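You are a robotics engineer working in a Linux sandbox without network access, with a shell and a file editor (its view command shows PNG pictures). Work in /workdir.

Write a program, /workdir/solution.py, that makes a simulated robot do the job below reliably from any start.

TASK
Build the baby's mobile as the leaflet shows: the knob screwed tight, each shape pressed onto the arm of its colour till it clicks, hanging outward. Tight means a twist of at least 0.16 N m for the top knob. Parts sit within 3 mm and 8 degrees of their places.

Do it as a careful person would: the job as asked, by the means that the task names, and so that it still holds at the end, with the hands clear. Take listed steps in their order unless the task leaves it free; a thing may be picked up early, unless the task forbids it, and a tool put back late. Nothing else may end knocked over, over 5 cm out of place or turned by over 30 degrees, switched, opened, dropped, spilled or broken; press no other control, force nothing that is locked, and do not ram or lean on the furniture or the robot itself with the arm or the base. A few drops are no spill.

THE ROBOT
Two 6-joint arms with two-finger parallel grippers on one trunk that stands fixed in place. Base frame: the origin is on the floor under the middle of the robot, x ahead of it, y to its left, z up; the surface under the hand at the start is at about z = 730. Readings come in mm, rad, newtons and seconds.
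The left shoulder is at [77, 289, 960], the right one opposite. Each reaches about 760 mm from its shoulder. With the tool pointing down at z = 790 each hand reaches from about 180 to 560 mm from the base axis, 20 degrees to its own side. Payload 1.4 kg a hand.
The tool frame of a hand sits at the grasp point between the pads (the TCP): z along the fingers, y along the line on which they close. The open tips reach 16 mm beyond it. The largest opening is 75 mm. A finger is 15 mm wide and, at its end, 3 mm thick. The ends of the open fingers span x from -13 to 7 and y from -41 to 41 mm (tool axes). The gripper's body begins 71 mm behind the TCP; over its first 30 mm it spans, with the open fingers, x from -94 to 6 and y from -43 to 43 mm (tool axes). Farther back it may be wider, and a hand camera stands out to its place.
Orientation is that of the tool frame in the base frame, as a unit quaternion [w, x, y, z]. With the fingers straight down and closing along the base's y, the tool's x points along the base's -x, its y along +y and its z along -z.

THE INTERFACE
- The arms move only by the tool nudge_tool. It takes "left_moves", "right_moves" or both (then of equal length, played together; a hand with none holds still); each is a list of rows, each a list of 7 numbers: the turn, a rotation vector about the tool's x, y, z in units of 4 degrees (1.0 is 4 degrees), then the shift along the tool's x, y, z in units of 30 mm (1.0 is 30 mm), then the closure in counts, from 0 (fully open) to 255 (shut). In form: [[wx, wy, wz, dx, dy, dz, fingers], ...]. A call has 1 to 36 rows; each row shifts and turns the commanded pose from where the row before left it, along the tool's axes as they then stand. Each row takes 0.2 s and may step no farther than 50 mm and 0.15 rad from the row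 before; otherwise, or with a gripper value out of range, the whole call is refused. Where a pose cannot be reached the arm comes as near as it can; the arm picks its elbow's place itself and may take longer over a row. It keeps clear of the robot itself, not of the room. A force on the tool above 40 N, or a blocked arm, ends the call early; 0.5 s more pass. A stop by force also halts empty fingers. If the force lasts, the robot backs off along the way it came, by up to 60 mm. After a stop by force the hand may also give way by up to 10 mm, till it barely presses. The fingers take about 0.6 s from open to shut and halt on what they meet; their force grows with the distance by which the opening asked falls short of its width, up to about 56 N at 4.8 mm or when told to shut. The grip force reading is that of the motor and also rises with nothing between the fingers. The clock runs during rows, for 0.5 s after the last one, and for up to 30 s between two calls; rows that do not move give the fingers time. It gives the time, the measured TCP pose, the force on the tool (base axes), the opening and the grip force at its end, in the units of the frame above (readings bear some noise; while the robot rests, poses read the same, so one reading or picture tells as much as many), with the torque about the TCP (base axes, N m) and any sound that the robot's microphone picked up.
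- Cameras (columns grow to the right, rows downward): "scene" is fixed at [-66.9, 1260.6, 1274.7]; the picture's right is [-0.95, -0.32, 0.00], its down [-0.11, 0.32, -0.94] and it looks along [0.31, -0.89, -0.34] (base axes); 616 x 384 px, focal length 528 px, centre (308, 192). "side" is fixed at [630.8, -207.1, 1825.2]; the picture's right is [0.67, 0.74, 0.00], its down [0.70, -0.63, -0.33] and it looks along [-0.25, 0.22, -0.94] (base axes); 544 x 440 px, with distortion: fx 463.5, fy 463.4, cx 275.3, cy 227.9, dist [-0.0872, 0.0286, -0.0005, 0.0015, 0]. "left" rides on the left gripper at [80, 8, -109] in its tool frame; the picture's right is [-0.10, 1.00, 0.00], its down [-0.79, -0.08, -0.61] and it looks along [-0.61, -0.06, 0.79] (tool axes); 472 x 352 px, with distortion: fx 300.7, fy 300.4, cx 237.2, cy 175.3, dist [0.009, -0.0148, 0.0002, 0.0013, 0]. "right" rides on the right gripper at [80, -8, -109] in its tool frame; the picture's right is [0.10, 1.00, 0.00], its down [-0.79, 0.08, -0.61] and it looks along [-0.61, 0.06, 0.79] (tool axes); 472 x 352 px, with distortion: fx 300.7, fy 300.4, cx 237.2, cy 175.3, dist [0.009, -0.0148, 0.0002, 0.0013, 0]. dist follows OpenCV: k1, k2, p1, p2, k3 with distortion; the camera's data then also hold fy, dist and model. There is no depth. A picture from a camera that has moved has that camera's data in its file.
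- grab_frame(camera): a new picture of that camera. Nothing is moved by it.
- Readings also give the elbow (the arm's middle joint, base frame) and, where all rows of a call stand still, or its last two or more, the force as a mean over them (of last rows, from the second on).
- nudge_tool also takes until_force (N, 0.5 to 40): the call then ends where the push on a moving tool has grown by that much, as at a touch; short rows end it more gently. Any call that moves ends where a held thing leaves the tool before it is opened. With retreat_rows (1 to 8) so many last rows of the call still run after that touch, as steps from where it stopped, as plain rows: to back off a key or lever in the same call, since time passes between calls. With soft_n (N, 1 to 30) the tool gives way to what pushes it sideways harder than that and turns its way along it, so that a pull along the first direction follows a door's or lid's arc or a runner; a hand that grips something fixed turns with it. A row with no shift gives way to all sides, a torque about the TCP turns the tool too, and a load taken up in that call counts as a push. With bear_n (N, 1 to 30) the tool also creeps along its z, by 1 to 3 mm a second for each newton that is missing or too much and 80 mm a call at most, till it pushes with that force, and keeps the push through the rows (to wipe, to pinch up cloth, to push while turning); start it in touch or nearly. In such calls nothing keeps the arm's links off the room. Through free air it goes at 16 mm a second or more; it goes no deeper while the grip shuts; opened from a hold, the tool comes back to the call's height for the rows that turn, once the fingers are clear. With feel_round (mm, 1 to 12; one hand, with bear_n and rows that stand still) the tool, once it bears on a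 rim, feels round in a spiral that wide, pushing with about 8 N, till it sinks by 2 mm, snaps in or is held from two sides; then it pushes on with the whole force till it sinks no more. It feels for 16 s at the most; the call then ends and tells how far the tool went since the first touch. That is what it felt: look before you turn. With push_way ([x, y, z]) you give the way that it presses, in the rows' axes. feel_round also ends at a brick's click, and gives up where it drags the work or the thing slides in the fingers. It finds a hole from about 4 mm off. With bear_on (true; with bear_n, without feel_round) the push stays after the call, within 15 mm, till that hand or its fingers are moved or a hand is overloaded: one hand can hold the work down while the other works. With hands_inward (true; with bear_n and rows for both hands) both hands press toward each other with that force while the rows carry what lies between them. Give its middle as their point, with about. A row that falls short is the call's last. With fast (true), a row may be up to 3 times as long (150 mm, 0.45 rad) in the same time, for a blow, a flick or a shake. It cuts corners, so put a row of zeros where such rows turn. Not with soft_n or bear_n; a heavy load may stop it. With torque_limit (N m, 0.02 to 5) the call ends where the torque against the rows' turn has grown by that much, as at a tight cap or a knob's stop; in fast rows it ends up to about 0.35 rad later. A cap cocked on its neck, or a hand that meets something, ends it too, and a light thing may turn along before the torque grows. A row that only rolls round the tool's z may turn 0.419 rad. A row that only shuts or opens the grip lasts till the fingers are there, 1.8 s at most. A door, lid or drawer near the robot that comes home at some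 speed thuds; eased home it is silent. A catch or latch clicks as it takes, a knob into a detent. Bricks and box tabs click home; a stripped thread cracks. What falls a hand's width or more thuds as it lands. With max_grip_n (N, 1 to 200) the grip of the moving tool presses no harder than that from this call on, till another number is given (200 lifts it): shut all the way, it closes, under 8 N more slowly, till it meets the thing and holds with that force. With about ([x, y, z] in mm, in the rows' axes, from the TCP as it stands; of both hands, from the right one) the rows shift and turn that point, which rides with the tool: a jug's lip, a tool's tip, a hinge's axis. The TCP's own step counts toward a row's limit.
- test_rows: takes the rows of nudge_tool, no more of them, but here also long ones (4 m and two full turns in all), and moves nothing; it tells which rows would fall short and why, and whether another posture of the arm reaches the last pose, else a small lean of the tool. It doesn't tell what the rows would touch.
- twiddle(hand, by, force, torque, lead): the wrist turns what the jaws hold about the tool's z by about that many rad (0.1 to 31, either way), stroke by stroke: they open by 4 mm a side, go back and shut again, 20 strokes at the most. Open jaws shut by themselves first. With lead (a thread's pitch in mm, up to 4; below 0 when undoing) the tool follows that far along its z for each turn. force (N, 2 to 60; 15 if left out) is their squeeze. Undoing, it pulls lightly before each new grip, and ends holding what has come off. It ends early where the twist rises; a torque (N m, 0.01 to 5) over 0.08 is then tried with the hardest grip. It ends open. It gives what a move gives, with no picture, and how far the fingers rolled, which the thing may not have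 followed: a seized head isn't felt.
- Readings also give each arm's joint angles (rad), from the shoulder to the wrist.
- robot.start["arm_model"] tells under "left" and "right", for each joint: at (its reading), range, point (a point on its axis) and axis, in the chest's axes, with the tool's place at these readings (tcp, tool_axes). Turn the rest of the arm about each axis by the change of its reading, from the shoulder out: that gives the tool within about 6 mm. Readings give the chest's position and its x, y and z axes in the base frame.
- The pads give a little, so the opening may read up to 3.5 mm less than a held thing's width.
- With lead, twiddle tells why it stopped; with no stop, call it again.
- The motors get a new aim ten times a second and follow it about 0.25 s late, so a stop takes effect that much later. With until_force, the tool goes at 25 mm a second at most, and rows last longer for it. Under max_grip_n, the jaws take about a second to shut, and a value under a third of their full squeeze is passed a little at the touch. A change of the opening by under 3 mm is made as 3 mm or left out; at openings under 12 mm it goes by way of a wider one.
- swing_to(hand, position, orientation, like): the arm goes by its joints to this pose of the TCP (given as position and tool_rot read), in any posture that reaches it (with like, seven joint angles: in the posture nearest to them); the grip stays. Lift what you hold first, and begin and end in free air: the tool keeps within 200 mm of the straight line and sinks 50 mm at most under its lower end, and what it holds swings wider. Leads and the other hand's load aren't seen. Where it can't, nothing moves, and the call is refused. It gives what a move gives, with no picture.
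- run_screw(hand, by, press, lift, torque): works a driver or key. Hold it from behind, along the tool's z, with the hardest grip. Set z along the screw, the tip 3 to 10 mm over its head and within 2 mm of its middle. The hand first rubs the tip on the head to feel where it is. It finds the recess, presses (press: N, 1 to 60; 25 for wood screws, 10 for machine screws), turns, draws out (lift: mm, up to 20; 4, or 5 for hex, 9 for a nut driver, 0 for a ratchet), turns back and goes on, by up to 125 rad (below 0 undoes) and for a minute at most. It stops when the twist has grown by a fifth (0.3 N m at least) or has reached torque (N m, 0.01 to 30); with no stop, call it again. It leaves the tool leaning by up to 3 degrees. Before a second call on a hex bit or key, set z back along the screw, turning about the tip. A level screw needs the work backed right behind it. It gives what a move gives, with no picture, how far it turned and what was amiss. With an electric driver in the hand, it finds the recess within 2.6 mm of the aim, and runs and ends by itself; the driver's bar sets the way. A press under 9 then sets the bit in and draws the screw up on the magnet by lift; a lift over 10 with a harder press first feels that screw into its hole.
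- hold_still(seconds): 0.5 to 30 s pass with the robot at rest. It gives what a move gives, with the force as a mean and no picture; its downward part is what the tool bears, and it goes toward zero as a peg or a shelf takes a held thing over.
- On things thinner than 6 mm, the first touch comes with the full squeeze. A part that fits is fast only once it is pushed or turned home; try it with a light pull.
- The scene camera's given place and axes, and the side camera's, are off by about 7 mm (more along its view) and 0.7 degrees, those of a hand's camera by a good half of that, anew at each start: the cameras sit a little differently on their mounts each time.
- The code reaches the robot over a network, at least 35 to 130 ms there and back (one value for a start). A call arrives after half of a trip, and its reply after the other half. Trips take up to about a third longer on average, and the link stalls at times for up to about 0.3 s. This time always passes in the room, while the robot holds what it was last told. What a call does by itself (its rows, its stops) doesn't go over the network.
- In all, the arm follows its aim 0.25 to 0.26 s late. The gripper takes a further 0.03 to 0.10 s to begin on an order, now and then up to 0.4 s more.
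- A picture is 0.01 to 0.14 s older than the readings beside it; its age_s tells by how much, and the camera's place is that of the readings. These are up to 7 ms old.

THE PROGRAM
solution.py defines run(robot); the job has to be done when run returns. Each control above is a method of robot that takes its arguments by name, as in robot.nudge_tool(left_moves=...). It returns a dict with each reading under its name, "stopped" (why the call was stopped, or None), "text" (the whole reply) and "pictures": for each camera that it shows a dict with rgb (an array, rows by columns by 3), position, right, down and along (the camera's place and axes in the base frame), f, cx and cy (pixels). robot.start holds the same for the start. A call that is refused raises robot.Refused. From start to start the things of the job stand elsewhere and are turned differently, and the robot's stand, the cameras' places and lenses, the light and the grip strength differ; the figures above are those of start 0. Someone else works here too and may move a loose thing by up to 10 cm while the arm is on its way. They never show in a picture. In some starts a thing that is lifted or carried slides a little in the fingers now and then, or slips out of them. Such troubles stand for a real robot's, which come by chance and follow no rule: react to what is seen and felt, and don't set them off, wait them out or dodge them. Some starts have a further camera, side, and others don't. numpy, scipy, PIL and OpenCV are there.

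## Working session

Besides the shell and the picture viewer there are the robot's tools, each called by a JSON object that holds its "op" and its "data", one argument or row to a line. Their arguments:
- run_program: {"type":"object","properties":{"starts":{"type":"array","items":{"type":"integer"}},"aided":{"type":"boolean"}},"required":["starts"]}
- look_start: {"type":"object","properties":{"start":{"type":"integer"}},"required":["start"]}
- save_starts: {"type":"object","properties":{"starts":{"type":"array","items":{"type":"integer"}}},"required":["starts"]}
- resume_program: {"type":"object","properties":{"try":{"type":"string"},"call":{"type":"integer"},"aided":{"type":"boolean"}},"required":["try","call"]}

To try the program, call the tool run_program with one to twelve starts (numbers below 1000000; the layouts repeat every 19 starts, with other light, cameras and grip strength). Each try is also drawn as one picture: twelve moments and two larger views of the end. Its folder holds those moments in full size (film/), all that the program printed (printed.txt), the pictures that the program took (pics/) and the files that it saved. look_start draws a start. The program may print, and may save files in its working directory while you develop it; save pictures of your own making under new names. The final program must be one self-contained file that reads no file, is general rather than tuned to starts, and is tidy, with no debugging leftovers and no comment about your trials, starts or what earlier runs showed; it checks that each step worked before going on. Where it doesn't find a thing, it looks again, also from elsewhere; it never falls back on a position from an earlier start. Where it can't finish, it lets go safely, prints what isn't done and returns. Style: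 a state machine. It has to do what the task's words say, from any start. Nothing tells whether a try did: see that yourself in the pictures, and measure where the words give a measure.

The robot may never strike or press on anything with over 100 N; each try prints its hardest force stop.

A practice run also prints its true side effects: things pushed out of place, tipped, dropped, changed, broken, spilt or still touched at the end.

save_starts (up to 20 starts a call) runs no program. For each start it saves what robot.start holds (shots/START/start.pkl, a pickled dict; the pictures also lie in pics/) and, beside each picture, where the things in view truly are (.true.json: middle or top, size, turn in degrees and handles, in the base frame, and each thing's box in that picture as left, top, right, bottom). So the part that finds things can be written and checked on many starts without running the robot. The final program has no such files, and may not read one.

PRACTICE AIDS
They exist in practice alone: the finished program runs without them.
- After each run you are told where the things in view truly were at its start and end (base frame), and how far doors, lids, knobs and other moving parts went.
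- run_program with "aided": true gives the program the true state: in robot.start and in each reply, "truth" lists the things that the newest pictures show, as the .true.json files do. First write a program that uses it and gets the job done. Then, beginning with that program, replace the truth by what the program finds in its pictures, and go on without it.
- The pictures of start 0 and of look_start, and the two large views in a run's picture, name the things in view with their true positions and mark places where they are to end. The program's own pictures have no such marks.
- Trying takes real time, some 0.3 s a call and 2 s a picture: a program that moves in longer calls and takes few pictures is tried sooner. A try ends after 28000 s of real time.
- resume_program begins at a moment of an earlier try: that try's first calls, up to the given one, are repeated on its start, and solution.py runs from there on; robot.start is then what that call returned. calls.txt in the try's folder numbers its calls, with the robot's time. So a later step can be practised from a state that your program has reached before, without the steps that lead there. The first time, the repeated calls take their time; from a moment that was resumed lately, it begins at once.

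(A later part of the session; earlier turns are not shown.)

```bash
cd /workdir; cat src/f_plan.py
```

```text
# ---------------------------------------------------------------------------------------------------------------------
# Keeping clear

STAND = np.array([-300.0, -460.0, 790.0]), np.array([165.0, 460.0, 858.0])
LEVERS = np.array([700, 700, 520, 320, 260, 170])  # how far a joint may move any point of the arm, for each rad
FAR, HEAP_RADIUS = 60.0, 110.0


class Pieces:
    """A union of convex pieces, each given by its corners."""

    def __init__(self, pieces):
        planes = [np.unique(ConvexHull(corners).equations.round(3), axis=0) for corners in pieces]
        self.corners, self.planes = np.concatenate(pieces), np.concatenate(planes)
        self.starts = np.cumsum([0] + [len(each) for each in planes[:-1]])

    def distance(self, points):
        return np.maximum.reduceat(self.planes[:, :3] @ points.T + self.planes[:, 3:], self.starts).min(0)


def build_gripper():
    sections = finger_sections(0, 1)
    sections[-1][:, 2] = FINGER_REACH
    root = np.concatenate([sections[0], sections[0] - (0, 0, 14), sections[1]])
    finger = Pieces([np.concatenate(sections[2:]), np.concatenate(sections[1:3]) - (3, 0, 0), root])
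    camera = put(frame((66, 0, -114), LEFT * 38 * DEGREE), box(-13, 13, -19, 19, -13, 13))
    body = [box(-95, 7, -44, 44, -109, -70), put(shift(-44), cylinder(31, -200, -90, 8)), camera,
            box(-20, 66, -12, 12, -126, -110)]
    return finger, Pieces([solid[0] for solid in body])


FINGER_PIECES, BODY_PIECES = build_gripper()


def finger_distance(points, opening):
    """How far points of the tool frame are from the fingers."""
    return FINGER_PIECES.distance(np.column_stack([points[:, 0], np.abs(points[:, 1]) - opening / 2, points[:, 2]]))


def gripper_distance(points, opening):
    return np.minimum(finger_distance(points, opening), BODY_PIECES.distance(points))


def gripper_corners(opening):
    finger = FINGER_PIECES.corners + (0, opening / 2, 0)
    return np.concatenate([finger, finger * (1, -1, 1), BODY_PIECES.corners])


GRIPPER_BALLS = np.array([(0, 18, 8, 22), (0, -18, 8, 22), (-15, 0, -35, 40), (-44, 0, -85, 62), (-44, 0, -165, 52),
                          (66, 0, -114, 34)], float)


def link_balls(points, axes, sign):
    """Centres of balls that cover an arm from its shoulder to its wrist, and their radii."""
    lines = [np.linspace(points[k], points[k + 1], count, endpoint=False) for k, count in ((1, 5), (2, 6), (3, 2))]
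    centres = np.vstack(lines + [points[4], points[4] + 55 * sign * axes[4]])
    return centres, np.array([55.0] * 9 + [48.0] * 2 + [42.0] * 4)


def arms_gap(world, joints):
    """Roughly how far the two arms are apart, each at the readings given for its side."""
    balls = []
    for side, sign in SIDES.items():
        points, axes, tool = world.chain(side, joints[side])
        links = np.column_stack(link_balls(points, axes, sign))
        balls.append(np.vstack([links, np.column_stack([carried(tool, GRIPPER_BALLS[:, :3]), GRIPPER_BALLS[:, 3]])]))
    return (norm(balls[0][:, None, :3] - balls[1][:, :3], axis=2) - balls[0][:, 3:] - balls[1][:, 3]).min()


class Obstacles:
    """All that one arm has to keep clear of, with what it holds; poses may put things elsewhere, or nowhere."""

    def __init__(self, world, side, poses=None, other_arm=True):
        self.world, self.side = world, side
        poses = {name: world.pose(name) for name in world.things()} | (poses or {})
        clouds, balls = [np.zeros((1, 3))], [(centre[None], np.array([HEAP_RADIUS])) for centre in world.clutter]
        for name, pose in poses.items():
            holder = world.parent[world.root(name)] if name in world else None
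            if pose is not None and holder != side and (other_arm or holder is None):
                shell = MODELS[name].shell
                clouds.append(carried(pose, shell[shell[:, 2] > 1] if name == "board" else shell))
        held = [carried(world.relative(side, name), MODELS[name].shell[::len(MODELS[name].shell) // 250 + 1])
                for name in world.things() if world.parent[world.root(name)] == side]
        self.load = np.concatenate(held) if held else None
        if other_arm:
            other = OTHER[side]
            points, axes, tool = world.chain(other, world.joints[other])
            clouds.append(carried(tool, gripper_model(round(world.opening[other])).shell))
            balls += [link_balls(points, axes, SIDES[other]),
                      (carried(tool, np.array([(66.0, 0, -114), (20, 0, -118), (-82, 0, -100)])), np.array([24.0, 20, 25]))]
        self.points = np.concatenate(clouds)
        self.tree = cKDTree(self.points)
        self.centres = np.concatenate([centres for centres, _ in balls] + [[(0, 0, 0)]])
        self.radii = np.concatenate([radii for _, radii in balls] + [[0]])

    def off_ground(self, points):
        return points[:, 2] - self.world.ground(points)

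    def off_fixed(self, points):
        """Distance from the robot's stand, from clutter and from the other arm's links."""
        stand = norm(np.maximum(np.maximum(STAND[0] - points, points - STAND[1]), 0), axis=1)
        return np.minimum(stand, (norm(points[:, None] - self.centres, axis=2) - self.radii).min(1))

    def roomy(self, tools):
        """A quick and rough test of many poses of the tool: whether the gripper may be clear there."""
        centres = (GRIPPER_BALLS[:, :3] @ tools[:, :3, :3].transpose(0, 2, 1) + tools[:, None, :3, 3]).reshape(-1, 3)
        room = np.minimum(self.tree.query(centres, distance_upper_bound=70)[0], self.off_ground(centres))
        return (np.minimum(room, self.off_fixed(centres)).reshape(-1, len(GRIPPER_BALLS)) > GRIPPER_BALLS[:, 3]).all(1)

    def gaps(self, joints, opening, tool=None):
        """The least gaps of the gripper to the ground, of the gripper to things, of the rest of the arm and of its load."""
        points, axes, at_joints = self.world.chain(self.side, joints)
        tool = at_joints if tool is None else tool
        corners = carried(tool, gripper_corners(opening))
        near = carried(inverse(tool), self.points)
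        near = near[(np.abs(near - (-8, 0, -92)) < np.array([92, 65, 108]) + FAR / 2).all(1)]
        gripper = min(gripper_distance(near, opening).min(initial=FAR / 2),
                      (gripper_distance(carried(inverse(tool), self.centres), opening) - self.radii).min())
        centres, radii = link_balls(points, axes, SIDES[self.side])
        links = np.minimum(self.tree.query(centres, distance_upper_bound=120)[0], self.off_ground(centres))
        links = np.minimum(links, self.off_fixed(centres)) - radii
        rest, load = min(links[1:].min(), self.off_fixed(corners).min()), FAR
        if self.load is not None:
            held = carried(tool, self.load)
            load = min(self.tree.query(held, distance_upper_bound=FAR)[0].min(), self.off_ground(held).min(),
                       self.off_fixed(held).min())
        return np.array([self.off_ground(corners).min(), gripper, rest, load])

    def spare(self, joints, opening, margins):
        """By how much the gaps exceed these margins."""
        return (self.gaps(joints, opening) - margins).min() if leeway(joints) > -0.03 else -FAR

    def free(self, start, end, opening, margins):
        """Whether the joints can go straight from start to end."""
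        length, done = LEVERS @ np.abs(end - start) + 1e-6, 0.0
        while done < length:
            spare = self.spare(start + (end - start) * done / length, opening, margins)
            if spare < 0:
                return False
            done += 1.6 * (spare + max(2.0, 0.7 * margins.min()))
        return True

    def route(self, start, end, opening, margin=14.0):
        """Waypoints in joint space from start to end, or None. Two trees grow toward each other, then get pruned."""
        margins = np.minimum(margin, np.minimum(self.gaps(start, opening), self.gaps(end, opening)) - 1)
        if self.free(start, end, opening, margins):
            return [start, end]
        trees = [[[start]], [[end]]]
        for attempt in range(260):
            growing, other = trees[attempt % 2], trees[1 - attempt % 2]
            aim = start + (end - start) * RANDOM.uniform(-0.1, 1.1) + (0, -0.25, -0.1, 0.2, 0, 0)
            aim = np.clip(aim + RANDOM.normal(0, 0.15 + attempt / 400, 6), LOWEST + 0.05, HIGHEST - 0.05)
            branch = min(growing, key=lambda path: LEVERS @ np.abs(path[-1] - aim))
            for part in (1, 0.4, 0.15):
                tip = branch[-1] + part * (aim - branch[-1])
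                if self.spare(tip, opening, margins) > 0 and self.free(tip, branch[-1], opening, margins):
                    growing.append(branch + [tip])
                    partner = min(other, key=lambda path: LEVERS @ np.abs(path[-1] - tip))
                    if self.free(tip, partner[-1], opening, margins):
                        path = growing[-1] + partner[::-1]
                        return self.pruned(path if attempt % 2 == 0 else path[::-1], opening, margins)
                    break
        return None

    def pruned(self, path, opening, margins):
        for _ in range(2):
            fine = np.concatenate([np.linspace(a, b, 3, endpoint=False) for a, b in zip(path, path[1:])] + [path[-1:]])
            path, k = [fine[0]], 0
            while k < len(fine) - 1:
                k = next((j for j in range(len(fine) - 1, k + 1, -1) if self.free(fine[k], fine[j], opening, margins)), k + 1)
                path.append(fine[k])
            path = path[::-1]
        return path


# ---------------------------------------------------------------------------------------------------------------------
# Grasps

# A pinch is a frame with its y along the fingers' line. Only with a firm one can a part be put on its seat. Its skew
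# tells how far the part lies toward the tip of one finger.
Pinch = namedtuple("Pinch", "pose width cost firm skew", defaults=(0.0, True, 0.0))
Grasps = namedtuple("Grasps", "tools widths points costs firm")
FINGER_PLAY = 5.0  # how far each finger stands off a thing before and after it is gripped
# Where on the pads the pinched point may lie (x and z in the tool frame), and a cost.
PAD_POINTS = [(0, 7, 0), (0, 10, 0.1), (0.5, 12.5, 0.2), (3, 9, 0.3), (3, 12.5, 0.4), (-2.5, 12.5, 0.4)]


def kind(name):
    return "arm" if name in ARMS else "shape" if name in SHAPES else name


def plate_pinches(shape):
    """Pinches across a shape's plate whose width hardly changes if the fingers are a little off."""
    corners = np.array(plate_outline(shape))
    outline = np.linspace(corners, np.roll(corners, 1, 0), 20).reshape(-1, 2)
    outline = np.column_stack([np.full(len(outline), PLATE_X), outline])
    for azimuth in range(0, 360, 15):
        pose = frame(outline.mean(0)) @ spin(AHEAD, azimuth)
        _, along, aside = carried(inverse(pose), outline).T
        for offset in (0, -4, 4, -8, 8):
            bands = [along[np.abs(aside - offset - error) < 6.5] for error in (-2.5, 0, 2.5)]
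            before, (low, high), after = np.array([(band.min(), band.max()) for band in bands])
            if np.abs(after - before).max() < 2.2:
                for tilt in (0, -12, 12):
                    middle = pose @ shift(0, (low + high) / 2, offset) @ spin(UP, tilt)
                    yield Pinch(middle, high - low + abs(tilt) / 30, 0.5 + abs(tilt) / 60, False, abs(tilt) * (high - low) / 115)
                break


def pinches_of(name):
    def level(point, azimuths, *rest):
        return [Pinch(frame(point) @ spin(UP, azimuth - 90), *rest) for azimuth in azimuths]

    if name == "mast":
        return [pinch for z in (70, 95, 120, 145) for width, start, cost in ((20.1, 0, 0), (23.2, 30, 0.3))
                for pinch in level((0, 0, z), range(start, 360, 60), width, cost + abs(z - 95) / 80)]
    if name in ARMS:
        return level((0, 0, 6), (60, 120, 240, 300), 32.4) + level((34, 0, 6), (90, 270), 17.8, 0.4) + level(
            (-34, 0, 6), (90, 270), 17.8, 0.4)
    if name in SHAPES:
        cap = [pinch for turn in (0, -20, 20, -40, 40) for pinch in level((0, 0, 8), (90 + turn, 270 + turn), 18, abs(turn) / 60)]
        ends = [Pinch(shift(z=CAP_HEIGHT / 2) @ spin(AHEAD, turn), CAP_HEIGHT, 0.5, False) for turn in (-90, 90)]
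        stem = [pinch for z in (0, -10, -20) for turn, width in ((0, 5.6), (-22, 7.6), (22, 7.6))
                for pinch in level((PLATE_X, 0, z), (90 + turn, 270 + turn), width, 0.5 + abs(turn) / 30, False)]
        return cap + ends + stem + list(plate_pinches(name))
    height, width = {"foot": (36, 44.4), "disc": (5.5, 52), "knob": (12, 29.2)}[name]
    return level((0, 0, height), range(0, 360, 15), width)


@lru_cache(maxsize=None)
def grasps_of(name):
    """The tool's poses in the part's frame at which only the pads touch it."""
    shell, found = MODELS[name].shell[::2], []
    for pinch in pinches_of(name):
        for pitch in range(0, 360, 10):
            for x, z, pad_cost in PAD_POINTS if pinch.firm else ((0, 10, 0), (0.5, 13, 0.15), (0.5, 15.5, 0.6)):
                tool = pinch.pose @ spin(LEFT, pitch) @ shift(-x, 0, pinch.skew - z)
                near = carried(inverse(tool), shell)
                if BODY_PIECES.distance(near[::3]).min() > 6 and all(
                        finger_distance(near, pinch.width + extra).min() > 0.3 for extra in (1.6, 2 * FINGER_PLAY)):
                    found.append((tool, pinch.width, pinch.pose[:3, 3], pinch.cost + pad_cost, pinch.firm))
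    return Grasps(*(np.array(column) for column in zip(*found)))


def posture_cost(joints):
    """Grows as the joints near their limits; infinite beyond them."""
    room = leeway(joints)
    return np.where(room > 0.05, 0.08 / np.maximum(room, 0.05), np.inf)


def tilt_cost(name, tools, seated):
    """How little these poses of the tool suit a part that lies about, or one that is on its seat."""
    lean = np.arccos(np.clip(-tools[:, 2, 2], -1, 1))
    if name == "knob" and seated:
        # A lean toward the camera's side brings the wrist near the thread's axis, which allows long strokes.
        return np.where((tools[:, 2, 0] < 0.01) & (lean < 0.8), 2 * np.abs(lean - 0.35), np.inf)
    return lean ** 2 * (0.15 if seated and kind(name) in ("mast", "shape") else 0.7)


# ---------------------------------------------------------------------------------------------------------------------
# Where the parts go

SIXTHS = [spin(UP, 60 * k) for k in range(6)]
STACK_TOP = MAST_SHOULDER + DISC_HEIGHT + 3 * ARM_HEIGHT
THREAD_START = STUD_TOP - 4.5
LIFT = 35.0
# A part's pose on its parent, and how far above that it first meets the guide and is clear of all.
Seat = namedtuple("Seat", "parent pose entry rise")
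Place = namedtuple("Place", "pose rise seat", defaults=(LIFT, None))


def yaw_of(pose):
    return np.arctan2(pose[1, 0], pose[0, 0]) / DEGREE


def wrapped(degrees, period=360):
    return (degrees + period / 2) % period - period / 2


def seats_of(world, name):
    if name == "mast":
        return [Seat("foot", shift(z=BOSS_TOP - SOCKET_DEPTH) @ turn, SOCKET_DEPTH, SOCKET_DEPTH + 15) for turn in SIXTHS]
    if name == "knob":
        return [Seat("mast", shift(z=THREAD_START) @ spin(UP, yaw), 4.5, 16) for yaw in range(0, 360, 45)]
    if name in SHAPES:
        arm = next(arm for arm in ARMS if SHAPES[name] in ARMS[arm])
        return [Seat(arm, spin(UP, 180 * ARMS[arm].index(SHAPES[name])) @ shift(PIN_RADIUS, 0, BAR_TOP), PIN_TOP - BAR_TOP, 22)]
    height, turns = MAST_SHOULDER, SIXTHS
    if name in ARMS:
        level = list(ARMS).index(name)
        height += DISC_HEIGHT + level * ARM_HEIGHT
        if level:
            turns = [SIXTHS[(round(yaw_of(world.value[list(ARMS)[0]]) / 60) + level) % 6]]
    return [Seat("mast", shift(z=height) @ turn, SPIGOT_TOP - height, STUD_TOP - height + 12) for turn in turns]


def goals_of(world, name):
    return [Place(world.pose(seat.parent) @ seat.pose, seat.rise, seat) for seat in seats_of(world, name)]


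CELL = 5.0
FLOOR_PLAN = np.stack(np.meshgrid(np.arange(100, 900, CELL), np.arange(-800, 800, CELL), [BOARD_Z], indexing="ij"), -1)[:, :, 0]


def off_edge(world, points):
    """How far inside the board's edge points lie."""
    return (BOARD_HALF - np.abs(carried(inverse(world.pose("board")), points)[..., :2])).min(-1)


def off_things(world, names, points):
    """How far points are from these things, as seen from above."""
    shells = [carried(world.pose(name), MODELS[name].shell) for name in names if name in world]
    shells = np.concatenate([shell[shell[:, 2] > BOARD_Z + 1] if name == "board" else shell
                             for name, shell in zip(names, shells)] + [np.zeros((1, 3))])
    return cKDTree(shells[:, :2]).query(points[..., :2], distance_upper_bound=300)[0]


def crowding(world, name, sites):
    """By how much a loose part is too near each site: for the foot to stand there, or for a hand to take the part."""
    reach = {"mast": 0, "disc": 110}.get(name, 175)
    distance = norm((sites - world.pose(name)[:3, 3])[..., :2], axis=-1)
    return np.maximum(FOOT_RADIUS + 14 - off_things(world, [name], sites), reach - distance)


def choose_site(world):
    """A place for the foot that both hands reach well, and from which few parts have to be cleared."""
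    sites = FLOOR_PLAN[(FLOOR_PLAN[..., 0] >= 305) & (off_edge(world, FLOOR_PLAN) > FOOT_RADIUS - 10)]
    left, right = (norm((sites - shoulder)[:, :2], axis=1) for shoulder in SHOULDERS.values())
    cost = 1.5 * np.maximum(0, left - 355) + np.maximum(0, right - 420)
    cost += 3 * np.maximum(0, 175 - off_things(world, ["board"], sites))
    for name in PARTS[1:]:
        if name in world:
            too_near = crowding(world, name, sites)
            cost += 100 * (too_near > -4) + 0.3 * np.clip(too_near + 25, 0, 25)
    return sites[cost.argmin()]


def resting_places(world, name, site, rests, count=200):
    """Some poses in which a part can be put down on the board, each with a cost that grows as it gets hemmed in."""
    others = [other for other in world.things() if world.root(other) != name]
    room = np.minimum(off_things(world, others, FLOOR_PLAN), 30 + 3 * (off_edge(world, FLOOR_PLAN) - 12))
    room = np.minimum(room, norm((FLOOR_PLAN - site)[..., :2], axis=-1) - (FOOT_RADIUS if name == "mast" else 140))
    spots = FLOOR_PLAN[::3, ::3][(room[::3, ::3] > 20) & (FLOOR_PLAN[::3, ::3, 0] > 230)]
    model, found = MODELS[name], []
    for rest in [rest for rest in rests if not lies_oddly(name, rest)] or rests:
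        centre = carried(rest, model.mass_centre)
        change = 0.6 * (rest[2, :3] @ world.pose(name)[2, :3] < 0.9 and name != "mast")
        for yaw in range(0, 360, 20) if centre[2] < 25 or len(rests) == 1 else ():
            pose = spin(UP, yaw) @ shift(-centre[0], -centre[1]) @ rest
            cells = ((spots[:, None] + carried(pose, model.cloud[:60]) - FLOOR_PLAN[0, 0])[..., :2] / CELL).round().astype(int)
            least = room[cells[..., 0].clip(0, len(room) - 1), cells[..., 1].clip(0, room.shape[1] - 1)].min(1)
            for k in np.flatnonzero(least > 13):
                cost = change + 14 / min(least[k], 60) + norm(spots[k, :2] - (350, 0)) / 900
                found.append((cost + RANDOM.uniform(0, 1.5), cost, spots[k], pose))
    return [(cost, Place(frame(spot) @ pose)) for _, cost, spot, pose in sorted(found, key=lambda entry: entry[0])[:count]]


# ---------------------------------------------------------------------------------------------------------------------
# Choosing a hand and a grasp

Transfer = namedtuple("Transfer", "side grasp width point firm goal cost")
BACK_OFF = 45.0  # how far along its fingers a hand comes in to a grasp, and leaves it
GRASP_GAPS = np.array([0.3, 1.5, 8, -FAR])
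DETOUR_COST = 1.5
STROKE_STEP = 7.5  # degrees


class Planner:
    """Plans how a part gets from where it is to one of some places. If it is held, its grasp is the only one."""

    def __init__(self, world, name, held_by=None, shunned=()):
        self.world, self.name, self.start = world, name, Place(world.pose(name))
        self.grasps, self.sides, self.margins = grasps_of(name), list(SIDES), GRASP_GAPS
        if held_by:
            only = inverse(world.value[name]), held_by.width, held_by.point, 0.0, held_by.firm
            self.grasps = Grasps(*(np.array([entry]) for entry in only))
            self.start, self.sides, self.margins = None, [held_by.side], GRASP_GAPS - 1.5
        gone = dict.fromkeys([name] + world.children(name))
        self.obstacles = {side: Obstacles(world, side, gone, other_arm=False) for side in self.sides}
        self.extras = {side: self.grasps.costs + sum(self.likeness(earlier) for earlier in shunned if earlier.side == side)
                       for side in self.sides}
        self.known = {}

    def likeness(self, transfer):
        return np.exp(-(norm(self.grasps.tools[:, :3, :3] - transfer.grasp[:3, :3], axis=(1, 2)) / 0.6) ** 2)

    def costs(self, side, place):
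        """For each grasp, how awkward it is at a place, by the arm's reach and the ground, till clear tells more."""
        if place is None:
            return np.zeros(1)
        key = side, place.pose.tobytes()
            tools = place.pose @ self.grasps.tools
            lowest = (tools[:, 2, :3] @ gripper_corners(0).T).min(1) + tools[:, 2, 3]
            lowest -= np.abs(tools[:, 2, 1]) * (self.grasps.widths / 2 + FINGER_PLAY)
            above = lowest - self.world.ground(carried(place.pose, MODELS[self.name].cloud[:60])).max()
            cost = np.select([above > 1.6, above > 0.3, above > -10], [0, 0.2, 1], np.inf)
            cost += tilt_cost(self.name, tools, place.seat) + np.where(self.grasps.firm | (not place.seat), 0, np.inf)
            tools = tools[np.isfinite(cost)]
            ways = [tools, shift(z=place.rise + 5) @ tools, tools @ shift(z=-BACK_OFF)]
            if self.name == "knob" and place.seat:
                ways += [turned(tools, spin(UP, -degrees), place.pose[:3, 3]) for degrees in (45, 90)]
            cost[np.isfinite(cost)] += posture_cost(self.world.rough_joints(side, np.stack(ways))).max(0)
            self.known[key] = cost, set()
        return self.known[key][0]

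    def clear(self, side, place, k):
        """Whether a grasp's cost is final. If not, it is raised as the hand is hemmed in there, on its way in or up."""
        costs = self.costs(side, place)
        if place is None or k in self.known[side, place.pose.tobytes()][1]:
            return True
        self.known[side, place.pose.tobytes()][1].add(k)
        tool, opening = place.pose @ self.grasps.tools[k], self.grasps.widths[k] + 2 * FINGER_PLAY
        ways = [way for part in (1, 0.3, 0.65) for way in (tool @ shift(z=-part * BACK_OFF), shift(z=part * place.rise) @ tool)]
        least = FAR
        for each in [tool] + ways:
            gaps = self.obstacles[side].gaps(self.world.rough_joints(side, each), opening, each) - self.margins
            if not gaps.min() >= 0:
                costs[k] = np.inf
                return False
            least = min(least, gaps[1], gaps[2])
        costs[k] += max(0, 1 - least / 4)
        return least >= 4

    def estimate(self, start, goals):
        """The best transfer as far as is known: its cost, hand, goal and grasp."""
        options = [(self.extras[side] + self.costs(side, start) + self.costs(side, goal), side, goal)
                   for side in self.sides for goal in goals]
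        costs, side, goal = min(options, key=lambda option: option[0].min())
        return costs.min(), side, goal, costs.argmin()

    def transfer(self, start, goals, dearest=np.inf):
        while True:
            cost, side, goal, k = self.estimate(start, goals)
            if cost >= dearest:
                return None
            if self.clear(side, start, k) and self.clear(side, goal, k):
                tool, width, point, _, firm = (column[k] for column in self.grasps)
                return Transfer(side, tool, width, point, firm, goal, cost)

    def detour(self, rests, goals, dearest=np.inf):
        """The transfer to the resting place from which the part goes on best, or, with no goals, to the best one."""
        def bound(cost, place):
            return cost + self.estimate(self.start, [place])[0] + (self.estimate(place, goals)[0] if goals else 0)

        queue = sorted(((bound(*rest), k) for k, rest in enumerate(rests)), reverse=True)
        best = None
        for _ in range(150):
            if not queue or queue[-1][0] >= dearest - 0.2:
                break
            k = queue.pop()[1]
            cost, place = rests[k]
            first = bound(cost, place) < dearest and self.transfer(self.start, [place], dearest - cost)
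            second = first and goals and self.transfer(place, goals, dearest - cost - first.cost)
            if second or (first and not goals):
                dearest = cost + first.cost + (second.cost if second else 0)
                best = first._replace(cost=dearest)
        return best

    def as_held(self):
        """The pose in which a held part, turned as it is, has come down to the plane z = 0, or its fingers have."""
        pose, corners = self.world.pose(self.name), gripper_corners(self.grasps.widths[0] + 2 * FINGER_PLAY)
        points = np.concatenate([MODELS[self.name].verts, carried(self.grasps.tools[0], corners)])
        return shift(z=1 - carried(pose, points)[:, 2].min()) @ pose

    def plan(self, goals, site):
        """The next transfer on the way to one of the goals, or None. With no goals, the part is just put aside."""
        direct = self.transfer(self.start, goals) if goals else None
        if (goals and self.name == "foot") or (direct and (self.start is None or direct.cost < 4)):
            return direct
        rests = resting_places(self.world, self.name, site, MODELS[self.name].rests())
        if self.start is None:
            return self.detour(rests, []) or self.detour(resting_places(self.world, self.name, site, [self.as_held()]), [])
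        return self.detour(rests, goals, direct.cost - DETOUR_COST if direct else np.inf) or direct


def moved_foot(world, pose):
    """The world as it would be with the foot, and all that is on it, at another pose."""
    trial = copy.copy(world)
    trial.value = world.value | {"foot": pose}
    return trial


def plan_shapes(world, names, shunned):
    """How far to turn the mobile first, and the shape and transfer that come next; None if there is no way."""
    def plans(turn, names, dearest):
        trial, found = moved_foot(world, world.pose("foot") @ spin(UP, -turn)), {}
        for name in names:
            planner, goals = Planner(trial, name, shunned=shunned[name]), goals_of(trial, name)
            found[name] = planner.transfer(planner.start, goals, dearest) if dearest else planner.plan(goals, site)
        return {name: plan for name, plan in found.items() if plan}

    site = world.pose("foot")[:3, 3]
    for some, dearest, step in [(names, 2.0, 20), (names, 3.5, 20)] + [([name], None, 60) for name in names]:
        options = [plans(0, some, dearest)]
        if not options[0]:
            options += [plans(turn, some, dearest) for turn in range(step, 360, step)]
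        worth = np.array([sum(1 / (1 + plan.cost) for plan in option.values()) for option in options])
        # A turn that suits its neighbours too is safe from a few degrees of error.
        k = np.argmax(np.where(worth > 0, 2 * worth + np.roll(worth, 1) + np.roll(worth, -1), 0))
        if options[k]:
            return step * k, *min(options[k].items(), key=lambda item: item[1].cost)
    return None


def stroke_from(world, side, axis, tool):
    """The tool's poses as it turns clockwise about a frame's z, for as long as the arm can follow."""
    tools = axis @ np.array([spin(UP, -STROKE_STEP * k) for k in range(round(210 / STROKE_STEP))]) @ inverse(axis) @ tool
    joints = world.rough_joints(side, np.stack([tools, tools @ shift(z=-BACK_OFF / 2)]))
    smooth = np.abs(np.diff(joints[0], axis=0, prepend=joints[0, :1])).max(1) < 0.35
    return tools[np.cumprod((leeway(joints).min(0) > 0.09) & smooth) > 0]


def plan_stroke(world):
    """The hand, and its grasp in the knob's frame, that allow the longest stroke."""
    knob, options = world.pose("knob"), []
    for side in SIDES:
        for lean in (0, 10, 20, 30):
            for azimuth in range(0, 360, 10):
                grasp = shift(z=12) @ spin(UP, azimuth) @ spin(LEFT, 180 - lean) @ shift(z=-8)
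                options.append((len(stroke_from(world, side, knob, knob @ grasp)) - lean / 12, side, grasp))
    return max(options, key=lambda option: option[0])[1:]
```

```bash
cd /workdir; cat src/e_vis.py
```

```text
# ---------------------------------------------------------------------------------------------------------------------
# Seeing

# Hue in degrees, saturation and least brightness of each colour; a later entry overrides an earlier one.
PALETTE = [("green", (63, 148), (0.12, 1), 0.04), ("wood", (21, 55), (0.28, 1), 0.25), ("white", (20, 89), (0, 0.28), 0.3),
           ("white", (-15, 345), (0, 0.12), 0.45), ("pink", (-15, 19), (0.15, 1), 0.2), ("red", (-15, 20), (0.6, 1), 0.12),
           ("orange", (20, 29), (0.46, 1), 0.3), ("orange", (20, 34.5), (0.7, 1), 0.22), ("yellow", (43.5, 62), (0.7, 1), 0.27),
           ("yellow", (43.5, 60), (0.45, 1), 0.6), ("teal", (149, 186), (0.26, 1), 0.08), ("blue", (186, 235), (0.16, 1), 0.08),
           ("purple", (250, 345), (0.15, 1), 0.08)]
FELT = np.array([52, 71, 42])  # its colour once a camera is balanced
LAST_ROW = 262  # farther down, a hand's camera sees little but its own gripper
SWELL = 0.3  # pixels
CLOSE, ODDNESS = 400.0, 0.3
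WOBBLE = spread(0.2, 0.1, 0.7, 1.0)  # of the mast in its socket
RANDOM = np.random.default_rng(1)

Outline = namedtuple("Outline", "points round normals outer colours lengths share")
Match = namedtuple("Match", "pose information gradient support filled clean surprise length share")


class Picture:
    """A picture without its lens's distortion, with a colour's number for each pixel."""

    def __init__(self, shot, balance):
        self.focal = np.array([shot["f"], shot.get("fy", shot["f"])])
        self.centre = np.array([shot["cx"], shot["cy"]]) - 0.5
        lens = np.array([[self.focal[0], 0, self.centre[0]], [0, self.focal[1], self.centre[1]], [0, 0, 1]])
        rgb = np.asarray(shot["rgb"], np.float32) / 255
        maps = cv2.initUndistortRectifyMap(lens, np.array(shot.get("dist", [0.0] * 5)), None, lens, rgb.shape[1::-1],
                                           cv2.CV_32FC1)
        self.rgb = cv2.remap(rgb, *maps, cv2.INTER_CUBIC, borderMode=cv2.BORDER_REPLICATE).clip(0, 1) * balance
        self.light = 255 * self.rgb
        self.size = np.array([rgb.shape[1], LAST_ROW])
        hue, saturation, value = cv2.split(cv2.cvtColor(cv2.GaussianBlur(self.rgb, (0, 0), 0.7), cv2.COLOR_RGB2HSV))
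        hue = (hue + 15) % 360 - 15
        self.vivid = (saturation > 0.68) & (value > 0.2) & (hue > 32)
        self.labels = np.zeros(hue.shape, np.uint8)
        for colour, (hue0, hue1), (saturation0, saturation1), least in PALETTE:
            fits = (hue >= hue0) & (hue < hue1) & (saturation >= saturation0) & (saturation <= saturation1)
            self.labels[fits & (value > least)] = COLOURS.index(colour)
        self.blurs = {}

    def pixels(self, points):
        return points[..., :2] / np.maximum(points[..., 2:], 1e-3) * self.focal + self.centre

    def rays(self, pixels):
        flat = (np.atleast_2d(pixels) - self.centre) / self.focal
        return np.column_stack([flat, np.ones(len(flat))])

    def shows(self, pixels, border=3):
        return ((pixels > border) & (pixels < self.size - 1 - border)).all(-1)

    def share_of(self, colours, pixels, blur):
        """How much there is of each colour round the pixel that goes with it; pixels is (tries, colours, 2)."""
        shares = np.zeros(pixels.shape[:2], np.float32)
        for colour in np.unique(colours):
            if (colour, blur) not in self.blurs:
                self.blurs[colour, blur] = cv2.GaussianBlur((self.labels == colour).astype(np.float32), (0, 0), blur)
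            at = np.ascontiguousarray(pixels[:, colours == colour], np.float32)
            shares[:, colours == colour] = cv2.remap(self.blurs[colour, blur], at, None, cv2.INTER_LINEAR,
                                                     borderMode=cv2.BORDER_REPLICATE)
        return shares

    def project(self, outline, pose):
        """The outline's pixels, and how they move with a twist of the pose."""
        seen = carried(pose, outline.points)
        by_point = np.concatenate([np.tile(np.eye(2), (len(seen), 1, 1)), -(seen[:, :2] / seen[:, 2:])[:, :, None]], 2)
        by_shift = by_point * (self.focal / seen[:, 2:])[:, :, None] @ pose[:3, :3]
        slopes = np.concatenate([by_shift, np.cross(outline.points[:, None], by_shift)], 2)
        slopes[outline.round, :, 5] = 0
        return self.pixels(seen), slopes

    def outline(self, model, pose, screens):
        """The samples of the model's edges that show in the picture; screens are meshes that may hide them."""
        seen = carried(pose, model.points)
        facing = np.einsum("nki,ni->nk", model.normals[model.sides], inverse(pose)[:3, 3] - model.points) > 0
        outer = facing[:, 0] != facing[:, 1]
        keep = np.flatnonzero((outer | (model.sharp & facing[:, 0])) & (seen[:, 2] > 15))
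        keep = keep[first_hit(seen[keep, :2] / seen[keep, 2:], carried(pose, model.verts), model.faces) > seen[keep, 2] - 0.3]
        whole = max(1, outer[keep].sum())
        keep = keep[self.shows(self.pixels(seen[keep]))]
        for screen in screens:
            keep = keep[first_hit(seen[keep, :2] / seen[keep, 2:], *screen) > seen[keep, 2] - 1.0]
        along = self.pixels(seen[keep] + model.steps[keep] @ pose[:3, :3].T) - self.pixels(seen[keep])
        lengths = norm(along, axis=1) + 1e-9
        normals = along[:, ::-1] * (1, -1) / lengths[:, None] * np.where(facing[keep, 0], -1, 1)[:, None]
        colours = model.colours[np.where(facing[keep, 0], model.sides[keep, 0], model.sides[keep, 1])]
        return Outline(model.points[keep], model.round[keep], normals, outer[keep], colours, np.minimum(lengths, 6),
                       outer[keep].sum() / whole)

    def edges(self, outline, pixels, reach):
        """For each sample, how far along its normal the likeliest edge lies, and that edge's contrast."""
        steps = np.arange(-np.ceil(2.5 * reach + 3), np.ceil(2.5 * reach + 3) + 0.1, 0.5)
        at = (pixels[:, None] + outline.normals[:, None] * steps[:, None]).astype(np.float32)
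        aside = (0.8 * outline.normals[:, None, ::-1] * (1, -1)).astype(np.float32)
        profile = sum(cv2.remap(self.light, at + k * aside, None, cv2.INTER_CUBIC, borderMode=cv2.BORDER_REPLICATE)
                      for k in (-1, 0, 1)) / 3
        contrast = norm(profile[:, 4:] - profile[:, 2:-2], axis=2)[:, :-2]
        contrast = np.pad(contrast, ((0, 0), (3, 3)))
        own = self.share_of(outline.colours, at.transpose(1, 0, 2), 0.6).T
        agreement = (0.3 + np.roll(own, 3, 1)) * (1.3 - np.roll(own, -3, 1))
        peaks = (contrast > np.roll(contrast, 1, 1)) & (contrast >= np.roll(contrast, -1, 1))
        score = peaks * np.sqrt(contrast) * np.exp(-0.5 * (steps / (1.3 * reach)) ** 2)
        best = (score * np.where(outline.outer[:, None], agreement, 1))[:, 4:-4].argmax(1) + 4
        before, top, after = (contrast[np.arange(len(best)), best + k] for k in (-1, 0, 1))
        offset = steps[best] + (0.25 * (before - after) / np.minimum(before - 2 * top + after, -1e-6)).clip(-0.5, 0.5)
        return offset, top * peaks[np.arange(len(best)), best]

    def search(self, model, pose, cov, screens):
        """Brings the model's silhouette roughly over the patch of its colours, within what cov allows."""
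        guess, stiffness, reach = pose, np.linalg.inv(cov), None
        for blur in (16, 8, 4, 4, 2, 2):
            outline = self.outline(model, guess, screens)
            pick = np.flatnonzero(outline.outer)
            pick = pick[::len(pick) // 70 + 1]
            if len(pick) < 6:
                break
            pixels, slopes = (part[pick] for part in self.project(outline, guess))
            motion = np.einsum("nki,nkj->ij", slopes, slopes) / (2 * len(pick))
            if np.trace(motion @ cov) < (0.8 * blur) ** 2:
                continue
            scatter = 1.7 * cov if reach is None else np.linalg.inv(stiffness + motion / reach ** 2)
            tries = RANDOM.standard_normal((500, 6)) @ np.linalg.cholesky(scatter).T * RANDOM.uniform(0.2, 1.2, (500, 1))
            tries[0] = 0
            at, step = pixels + np.einsum("nki,ti->tnk", slopes, tries), outline.normals[pick] * blur
            colours = outline.colours[pick]
            score = (self.share_of(colours, at - step, blur) - self.share_of(colours, at + step, blur)).mean(1)
            away = tries + between(pose, guess)
            score = 30 * score / max(score.max(), 0.02) - 0.5 * np.einsum("ti,ij,tj->t", away, stiffness, away)
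            guess, reach = guess @ untwist(tries[np.argsort(score)[-4:]].mean(0)), 0.8 * blur
        return guess

    def match(self, model, pose, cov, screens):
        """Fits the model's edges to the picture's, from a pose with this covariance. None if too little of it shows."""
        cov = cov + spread(0.02, 0.02, 0.01, 0.01)
        guess, stiffness = self.search(model, pose, cov, screens), np.linalg.inv(cov)
        for reach in (2.5, 1.8, 1.2, 0.9, 0.8):
            if reach in (2.5, 1.2):
                outline = self.outline(model, guess, screens)
                if outline.lengths[outline.outer].sum() < 30:
                    return None
            pixels, slopes = self.project(outline, guess)
            offset, contrast = self.edges(outline, pixels, reach)
            slopes = np.einsum("nk,nki->ni", outline.normals, slopes)
            trust = outline.lengths * np.clip((contrast - 2.5) / 12, 0, 1) * np.where(outline.outer, 1, 0.5 / reach)
            trust /= 0.35 ** 2 * max(6, trust.sum() / 35)
            away, step, swell = between(pose, guess), np.zeros(6), 0.0
            for scale in (1.0, 0.6, 0.45):
                weights = trust / (1 + ((offset - slopes @ step - swell * outline.outer) / (scale * reach)) ** 2)
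                # Blur swells or shrinks the whole silhouette alike, which must not be taken for a change of distance.
                swelling = weights * outline.outer / (weights @ outline.outer + 1 / SWELL ** 2)
                weighted = slopes * weights[:, None] - np.outer(swelling, (weights * outline.outer) @ slopes)
                information = weighted.T @ slopes
                step = np.linalg.solve(information + stiffness, weighted.T @ offset - stiffness @ away)
                swell = swelling @ (offset - slopes @ step)
            guess, offset = guess @ untwist(step), offset - slopes @ step
        counted = outline.lengths * outline.outer * (outline.colours != COLOURS.index("steel"))
        inside, outside = self.share_of(outline.colours, pixels + np.multiply.outer((-1.8, 2.5), outline.normals), 0.6)
        support, filled, clean = (counted @ value / max(counted.sum(), 1) for value in
                                  ((np.abs(offset) < 0.9) & (contrast > 4), inside > 0.35, outside < 0.5))
        away = between(pose, guess)
        return Match(guess, information, -weighted.T @ offset, support, filled, clean,
                     away @ stiffness @ away, counted.sum(), outline.share)

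    def slip(self, model, pose, screens):
        """A twist along the model's slide with which its few telling edges fit clearly better, or None."""
        outline, slide = self.outline(model, pose, screens), np.array(model.slide, float)
        motion = self.project(outline, pose)[1] @ slide
        weights = outline.lengths * (np.sum(motion * outline.normals, 1) / (norm(motion, axis=1) + 1e-9)) ** 2
        telling = weights > 0.25 * outline.lengths
        if weights[telling].sum() < 8:
            return None
        parts = np.linspace(-1, 1, 121)
        at = np.array([self.pixels(carried(pose @ untwist(part * slide), outline.points[telling])) for part in parts])
        normals, colours = outline.normals[telling], outline.colours[telling]
        inner, outer = (cv2.remap(self.light, (at + k * normals).astype(np.float32), None, cv2.INTER_LINEAR,
                                  borderMode=cv2.BORDER_REPLICATE) for k in (-0.8, 0.8))
        parted = self.share_of(colours, at - 1.8 * normals, 0.6) * (1 - self.share_of(colours, at + 2.2 * normals, 0.6))
        evidence = np.clip((norm(inner - outer, axis=2) - 4) / 30, 0, 1) * np.where(outline.outer[telling], 0.4 + parted, 0.5)
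        score = (evidence * self.shows(at)) @ weights[telling]
        best = score.argmax()
        clearly = score[best] > 1.5 * score[57:64].max() + 3 and score[best] > 0.35 * weights[telling].sum()
        return parts[best] * slide if clearly else None


def convincing(match, least=0.6):
    return (match is not None and match.surprise < 30 and match.support >= least
            and 2 * match.support + match.filled >= 3 * least and match.filled >= least - 0.35)


def merit(match):
    return 2 * match.support + match.filled + match.clean - 0.005 * match.surprise


def lies_oddly(name, pose):
    """Whether a loose part is turned otherwise than it would be laid out."""
    if name in SHAPES:
        return pose[2, 0] ** 2 < 0.7 and pose[2, 2] < 0.9
    return {"mast": abs(pose[2, 2]) > 0.3, "disc": abs(pose[2, 2]) < 0.9}.get(name, pose[2, 2] < 0.9)


def rest_doubt(world, name, pose):
    """How sure the height and tilt are of a thing that has been found to lie at about this pose."""
    model, to_board = MODELS[name], inverse(world.pose("board")) @ pose
    inside = (BOARD_HALF - np.abs(carried(to_board, np.vstack([model.mass_centre, model.shell]))[:, :2])).min(1)
    level = inside[0] > 12 or inside.max() < -8
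    if name in SHAPES or not level:
        return spread(40, 5, 10, 0.5 if name == "knob" else 30, pose[2, :3])
    return spread(40, 0.5, 0.5, 0.5 if name == "knob" and abs(pose[2, 2]) > 0.9 else 30, pose[2, :3])


class Sight:
    """One picture of a hand's camera, and what it tells the world."""

    def __init__(self, world, side, shot):
        self.world, self.side, self.camera, self.picture = world, side, (side, "camera"), Picture(shot, world.balance[side])
        self.matches, self.missed, self.view = {}, {}, inverse(world.pose(self.camera))
        self.fingers = self.cover(side, self.gripper(side), self.gripper(side).faces)

    def gripper(self, side):
        return gripper_model(round(2 * self.world.opening[side]) / 2)

    def screens(self, name, pose):
        """The meshes, in the camera's frame, of all that may stand before a thing at this pose."""
        centre, radius = carried(pose, MODELS[name].middle), MODELS[name].radius
        others = [(other, MODELS[other]) for other in self.world.things() if other != name]
        screens, view = [], inverse(self.world.pose(self.camera))
        for other, model in others + [(side, self.gripper(side)) for side in SIDES]:
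            place = view @ self.world.pose(other)
            middle = carried(place, model.middle)
            angles = [np.arcsin(r / norm(c)) if r < norm(c) else np.pi for c, r in ((centre, radius), (middle, model.radius))]
            if np.arccos(np.clip(unit(centre) @ unit(middle), -1, 1)) < sum(angles) + 0.05:
                screens.append((carried(place, model.verts), model.faces))
        return screens

    def take(self, name, match):
< truncated lines 237-242 >
...""Moves a part along its slide if it fits better there, and gives the match to go on with."""
        model, world = MODELS[name], self.world
        slip = model.slide and self.picture.slip(model, match.pose, self.screens(name, match.pose))
        if slip is not None:
            to_ends = np.outer(model.slide, model.slide)
            pose = match.pose @ untwist(slip)
            better = self.picture.match(model, pose, world.doubt(self.camera, name) + to_ends / 900, self.screens(name, pose))
            if convincing(better) and better.support > match.support:
                world.value[name] = world.value[name] @ untwist(slip)
                world.loosen(name, to_ends / 4)
                return better
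        return match

    def calibrate_colours(self):
        """Balances the camera's colours on the board's felt."""
        blobs = self.blobs(self.picture.labels == COLOURS.index("green"), 1500)
        if blobs:
            felt = np.median(self.picture.light[blobs[0][:, 1], blobs[0][:, 0]], 0) / self.world.balance[self.side]
            self.world.balance[self.side] = ((FELT + 40) / (felt + 40)).astype(np.float32)

    def calibrate_mount(self):
        """Measures the camera's seat on the hand from the outline of the empty fingers."""
        match = self.picture.match(self.gripper(self.side), self.world.relative(self.camera, self.side),
                                   self.world.doubt(self.camera, self.side), [])
        if match is not None and match.support > 0.55 and match.surprise < 30:
            self.take(self.side, match)

    def in_view(self, name):
        points = carried(self.world.relative(self.camera, name), MODELS[name].cloud[:150])
        return np.mean(self.picture.shows(self.picture.pixels(points)) & (points[:, 2] < 750))

    def compare(self, name, extra=0):
        pose = self.world.relative(self.camera, name)
        return self.picture.match(MODELS[name], pose, self.world.doubt(self.camera, name) + extra, self.screens(name, pose))

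    def recapture(self, name, key, cov):
        """Seeks a thing near its place, supposing that an entry of the world's state has shifted as cov says."""
        slope = self.world.relative_slope(self.camera, name)[:, self.world.slot[key]]
        match = self.compare(name, slope @ cov @ slope.T)
        if not convincing(match, 0.7) or match.surprise > 16:
            return False
        self.world.loosen(key, cov)
        self.world.sure.discard(key)
        self.take(name, match)
        return True

    def suspects(self, name):
        """What may have shifted if a thing isn't quite at its place, and how far; the mildest first."""
        world = self.world
        root = world.root(name)
        holder, up = world.parent[root], world.pose(root)[2, :3]
        if holder in SIDES:
            arm = [((holder, "slack"), spread(2, 2, 0.3, 0.3))] if holder != self.side else []
            return arm + [(root, spread(1.5, 1.5, 2.5, 2.5)), (root, spread(5, 5, 12, 12))]
        if root == name and not world.children(name):
            return [(name, spread(8, 3, 8, 15, up))]
        wobble = [("mast", WOBBLE)] if name != root and root == "foot" else []
        own = [(name, spread(1.5, 3, 3, 6))] if name != root else []
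        return wobble + [(root, spread(2, 0.3, 0.4, 2, up))] + own + [(root, spread(8, 0.5, 0.7, 12, up))]

    def realign(self):
        """Seeks the board supposing that less is known of the arm's errors than the world holds."""
        trial = copy.deepcopy(self.world)
        trial.distrust(self.side)
        pose = trial.relative(self.camera, "board")
        match = self.picture.match(MODELS["board"], pose, trial.doubt(self.camera, "board"), self.screens("board", pose))
        if convincing(match, 0.72) and match.length > 250:
            self.world.distrust(self.side)
            self.take("board", match)

    def on_plane(self, pixels, z):
        camera = self.world.pose(self.camera)
        rays = self.picture.rays(pixels) @ camera[:3, :3].T
        return camera[:3, 3] + rays * ((z - camera[2, 3]) / np.minimum(rays[:, 2], -1e-3))[:, None]

    def cover(self, key, model, faces):
        """The pixels that these faces of a model cover."""
        mask = np.zeros(self.picture.labels.shape, np.uint8)
        corners = carried(self.world.relative(self.camera, key), model.verts)[faces]
        for triangle in self.picture.pixels(corners[corners[:, :, 2].min(1) > 25]).round().astype(np.int32):
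            cv2.fillConvexPoly(mask, triangle, 1)
        return mask > 0

    def patches(self, colour, but=None):
        """The patches of a colour that no known thing but one accounts for: pixels, middle and area of each."""
        mask = (self.picture.labels == colour) & ~self.fingers
        for name in self.world.things():
            model = MODELS[name]
            if name != but and colour in model.colours and mask.any() and self.in_view(name) > 0:
                mask &= ~self.cover(name, model, model.faces[model.colours == colour])
        mask = cv2.morphologyEx(mask[:LAST_ROW].astype(np.uint8), cv2.MORPH_OPEN, np.ones((3, 3), np.uint8))
        count, numbers, stats, centres = cv2.connectedComponentsWithStats(mask)
        for k in np.flatnonzero(stats[1:, cv2.CC_STAT_AREA] >= 60) + 1:
            middle = self.on_plane(centres[k], BOARD_Z + 8)[0]
            depth = carried(inverse(self.world.pose(self.camera)), middle)[2]
            if depth < 640 and 150 < middle[0] < 860 and abs(middle[1]) < 800:
                area = stats[k, cv2.CC_STAT_AREA] * (depth / self.picture.focal[0]) ** 2
                yield np.argwhere(numbers == k)[:, ::-1], middle, area

    def guesses(self, name, patch):
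        """Resting poses in which the thing would cover this patch, the best first: score, oddness and pose of each."""
        model, view = MODELS[name], inverse(self.world.pose(self.camera))
        cloud, colours = model.cloud[:220], model.colours[model.cloud_faces[:220]]
        own = colours == model.main_colour
        anchor, spots = cloud[own].mean(0), patch[::len(patch) // 50 + 1]
        near = 1 + 2 * np.sqrt(len(patch) / own.sum())
        posts = carried(self.world.pose("board"), np.array([(x, y, POST_HEIGHT + 1) for x, y in POSTS]))
        tries = []
        for rest in model.rests():
            height = carried(rest, anchor)[2]
            ground = self.world.ground(self.on_plane(patch.mean(0), BOARD_Z + height))[0]
            middle = self.on_plane(patch.mean(0), ground + height)[0]
            lying = frame(-anchor @ rest[:3, :3].T, rest[:3, :3])
            yaws = range(0, model.yaw_period if abs(rest[2, 2]) > 0.99 else 360, 10)
            tries.append((lies_oddly(name, rest), [frame(middle) @ spin(UP, yaw) @ lying for yaw in yaws]))
        if name in SHAPES:
            middle = self.on_plane(patch.mean(0), posts[0, 2] + anchor[2])[0]
            tries += [(False, [frame(post) @ spin(UP, yaw) @ spin(LEFT, 5) for yaw in range(0, 360, 10)])
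                      for post in posts if norm((post - middle)[:2]) < 55]
        found = []
        for odd, poses in tries:
            pixels = np.array([self.picture.pixels(carried(view @ pose, cloud)) for pose in poses])
            columns, rows = np.clip(pixels, 0, self.picture.size - 1).astype(int).transpose(2, 0, 1)
            shown = self.picture.shows(pixels) & ~self.fingers[rows, columns]
            inside = np.sum(self.picture.share_of(colours, pixels, 1) * shown, 1) / (0.7 * shown.sum(1) + 0.3 * len(cloud))
            gaps = np.array([cKDTree(each[own]).query(spots)[0] for each in pixels])
            score = inside * np.exp(-(gaps / near) ** 2).mean(1)
            peaks = np.flatnonzero((score >= np.roll(score, 1)) & (score >= np.roll(score, -1)))
            found += [(score[k] - 0.03 * odd, odd, poses[k]) for k in peaks[np.argsort(-score[peaks])[:2]]]
        return sorted(found, key=lambda guess: -guess[0])

    def find(self, name, to_beat=0.0):
        """Seeks a loose part anywhere in the picture, and enters it in the world if it is there.

        That it lies in an odd way, or far off the board, is believed only from close by.
        """
        model, view, best = MODELS[name], inverse(self.world.pose(self.camera)), None
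        least, most = PATCH_AREAS[kind(name)]
        for patch, middle, area in self.patches(model.main_colour, name):
            if 0.3 * least < area < most and name not in self.world:
                self.world.hints[name].append(middle)
            close = norm(carried(view, middle)) < CLOSE
            guesses = self.guesses(name, patch) if least < area < most and (close or off_edge(self.world, middle) > -140) else []
            guesses = [guess for guess in guesses if close or not guess[1]]
            for score, odd, pose in guesses[:5]:
                if score < max(0.3, 0.75 * guesses[0][0]):
                    break
                cov = spread(4, 7, 10 if name in SHAPES else 4, 12 if model.yaw_period < 360 else 8, pose[2, :3])
                match = self.picture.match(model, view @ pose, cov, self.screens(name, view @ pose))
                if convincing(match, 0.78) and match.share > 0.6 and match.clean > 0.6:
                    if merit(match) - ODDNESS * odd > to_beat:
                        to_beat, best = merit(match) - ODDNESS * odd, (pose, match)
        if best is not None:
            pose, match = best
            self.world.add(name, None, pose, rest_doubt(self.world, name, pose))
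            self.take(name, match)
            better = self.unslip(name, match)
            if better is not match:
                self.take(name, better)
        return best is not None

    def blobs(self, mask, least):
        """The pixels of each large patch of a mask, the largest first."""
        mask = cv2.morphologyEx((mask & ~self.fingers)[:LAST_ROW].astype(np.uint8), cv2.MORPH_OPEN, np.ones((3, 3), np.uint8))
        count, numbers, stats, _ = cv2.connectedComponentsWithStats(mask)
        sizes = stats[1:, cv2.CC_STAT_AREA]
        return [np.argwhere(numbers == k + 1)[:, ::-1] for k in np.argsort(-sizes) if sizes[k] >= least]

    def felt(self):
        """Points of the board's felt."""
        blobs = self.blobs(self.picture.labels == COLOURS.index("green"), 1500)
        points = self.on_plane(np.concatenate(blobs + [np.zeros((0, 2))])[::5], BOARD_Z)
        return points[(points[:, 0] > 120) & (points[:, 0] < 800) & (np.abs(points[:, 1]) < 800)]

    def whiteness(self, points):
        """For points of the room: 1 where the picture is white, -1 where it has another colour, 0 where it can't tell."""
        pixels = self.picture.pixels(carried(self.view, points))
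        columns, rows = np.moveaxis(np.clip(pixels, 0, self.picture.size - 1).astype(int), -1, 0)
        told = self.picture.shows(pixels) & ~self.fingers[rows, columns]
        return told * np.where(self.picture.labels[rows, columns] == COLOURS.index("white"), 1, -1)

    def note_clutter(self):
        """Takes each large vivid patch beside the board for a heap that the arms have to keep off."""
        for blob in self.blobs(self.picture.vivid, 1200):
            points = self.on_plane(blob, TABLE_Z + 45)
            (x, y), radius = cv2.minEnclosingCircle(points[:, :2].astype(np.float32))
            centre = np.array([x, y, TABLE_Z])
            known = any(norm(centre - other) < 60 for other in self.world.clutter)
            if 60 < radius < 190 and x > 300 and self.world.ground(centre) == TABLE_Z and not known:
                self.world.clutter.append(centre)

    def follow(self, name):
        """Refines a known thing's pose, and seeks it again if it has moved. Notes it as missed if it ought to show."""
        world, match = self.world, self.compare(name) if self.in_view(name) > 0.08 else None
        if match is None:
            return
        loose = world.loose(name)
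        if convincing(match):
            doubtful = loose and match.support < 0.85 and match.share > 0.7 and match.length > 0.8 * world.best_view[name]
            if not (doubtful and self.find(name, merit(match) + 0.15)):
                self.take(name, match if world.children(name) else self.unslip(name, match))
        elif name == "board":
            self.realign()
        elif name in PARTS and match.share > 0.25 and match.length > 70:
            if not (loose and self.find(name)) and not any(self.recapture(name, *each) for each in self.suspects(name)):
                self.missed[name] = match

    def review(self):
        """Becomes sure of the loose parts that show well from close by, once no other way of lying fits them better."""
        for name in [name for name in self.matches if self.world.loose(name) and name not in self.world.sure]:
            if norm(carried(self.view, self.world.middle(name))) < CLOSE and self.matches[name].share > 0.7:
                self.find(name, merit(self.matches[name]) + 0.08 - ODDNESS * lies_oddly(name, self.world.pose(name)))
                if self.matches[name].support > 0.72:
                    self.world.sure.add(name)

    def find_yaw(self):
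        """Seeks the mobile all round its axis by the colours of its arms. Gives how far it has turned clockwise."""
        world, turns = self.world, np.arange(0, 360, 2)
        points = np.concatenate([carried(world.relative("foot", arm), MODELS[arm].cloud[:150]) for arm in ARMS])
        colours = np.concatenate([MODELS[arm].colours[MODELS[arm].cloud_faces[:150]] for arm in ARMS])
        foot, bars = world.relative(self.camera, "foot"), colours != COLOURS.index("wood")
        pixels = np.array([self.picture.pixels(carried(foot @ spin(UP, -turn), points[bars])) for turn in turns])
        score = np.sum(self.picture.share_of(colours[bars], pixels, 3) * self.picture.shows(pixels), 1)
        if score.max() < 8:
            return None
        turn = 0 if score[0] > 0.93 * score.max() else turns[score.argmax()]
        world.value["foot"] = world.value["foot"] @ spin(UP, -turn)
        world.loosen("foot", spread(5, 0, 0, 3) if turn else spread(0.5, 0, 0, 1))
        return turn

    def study(self):
        """Follows all known things, the surest first, and seeks the parts that aren't known."""
        for name in sorted(self.world.things(), key=lambda n: (n != "board", np.trace(self.world.doubt(self.camera, n)))):
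            self.follow(name)
        for name, match in self.missed.items():
            if self.world.loose(name) and match.filled < 0.35 and match.support < 0.6 and match.share > 0.45:
                self.world.forget(name)
        self.view = inverse(self.world.pose(self.camera))
        for name in PARTS:
            if name not in self.world:
                self.find(name)


# The least and the most that each kind of part shows of its main colour, in square mm.
PATCH_AREAS = {"foot": (6000, 24000), "mast": (1500, 9000), "disc": (350, 3600), "arm": (500, 3600), "knob": (300, 1500),
               "shape": (250, 4500)}
```

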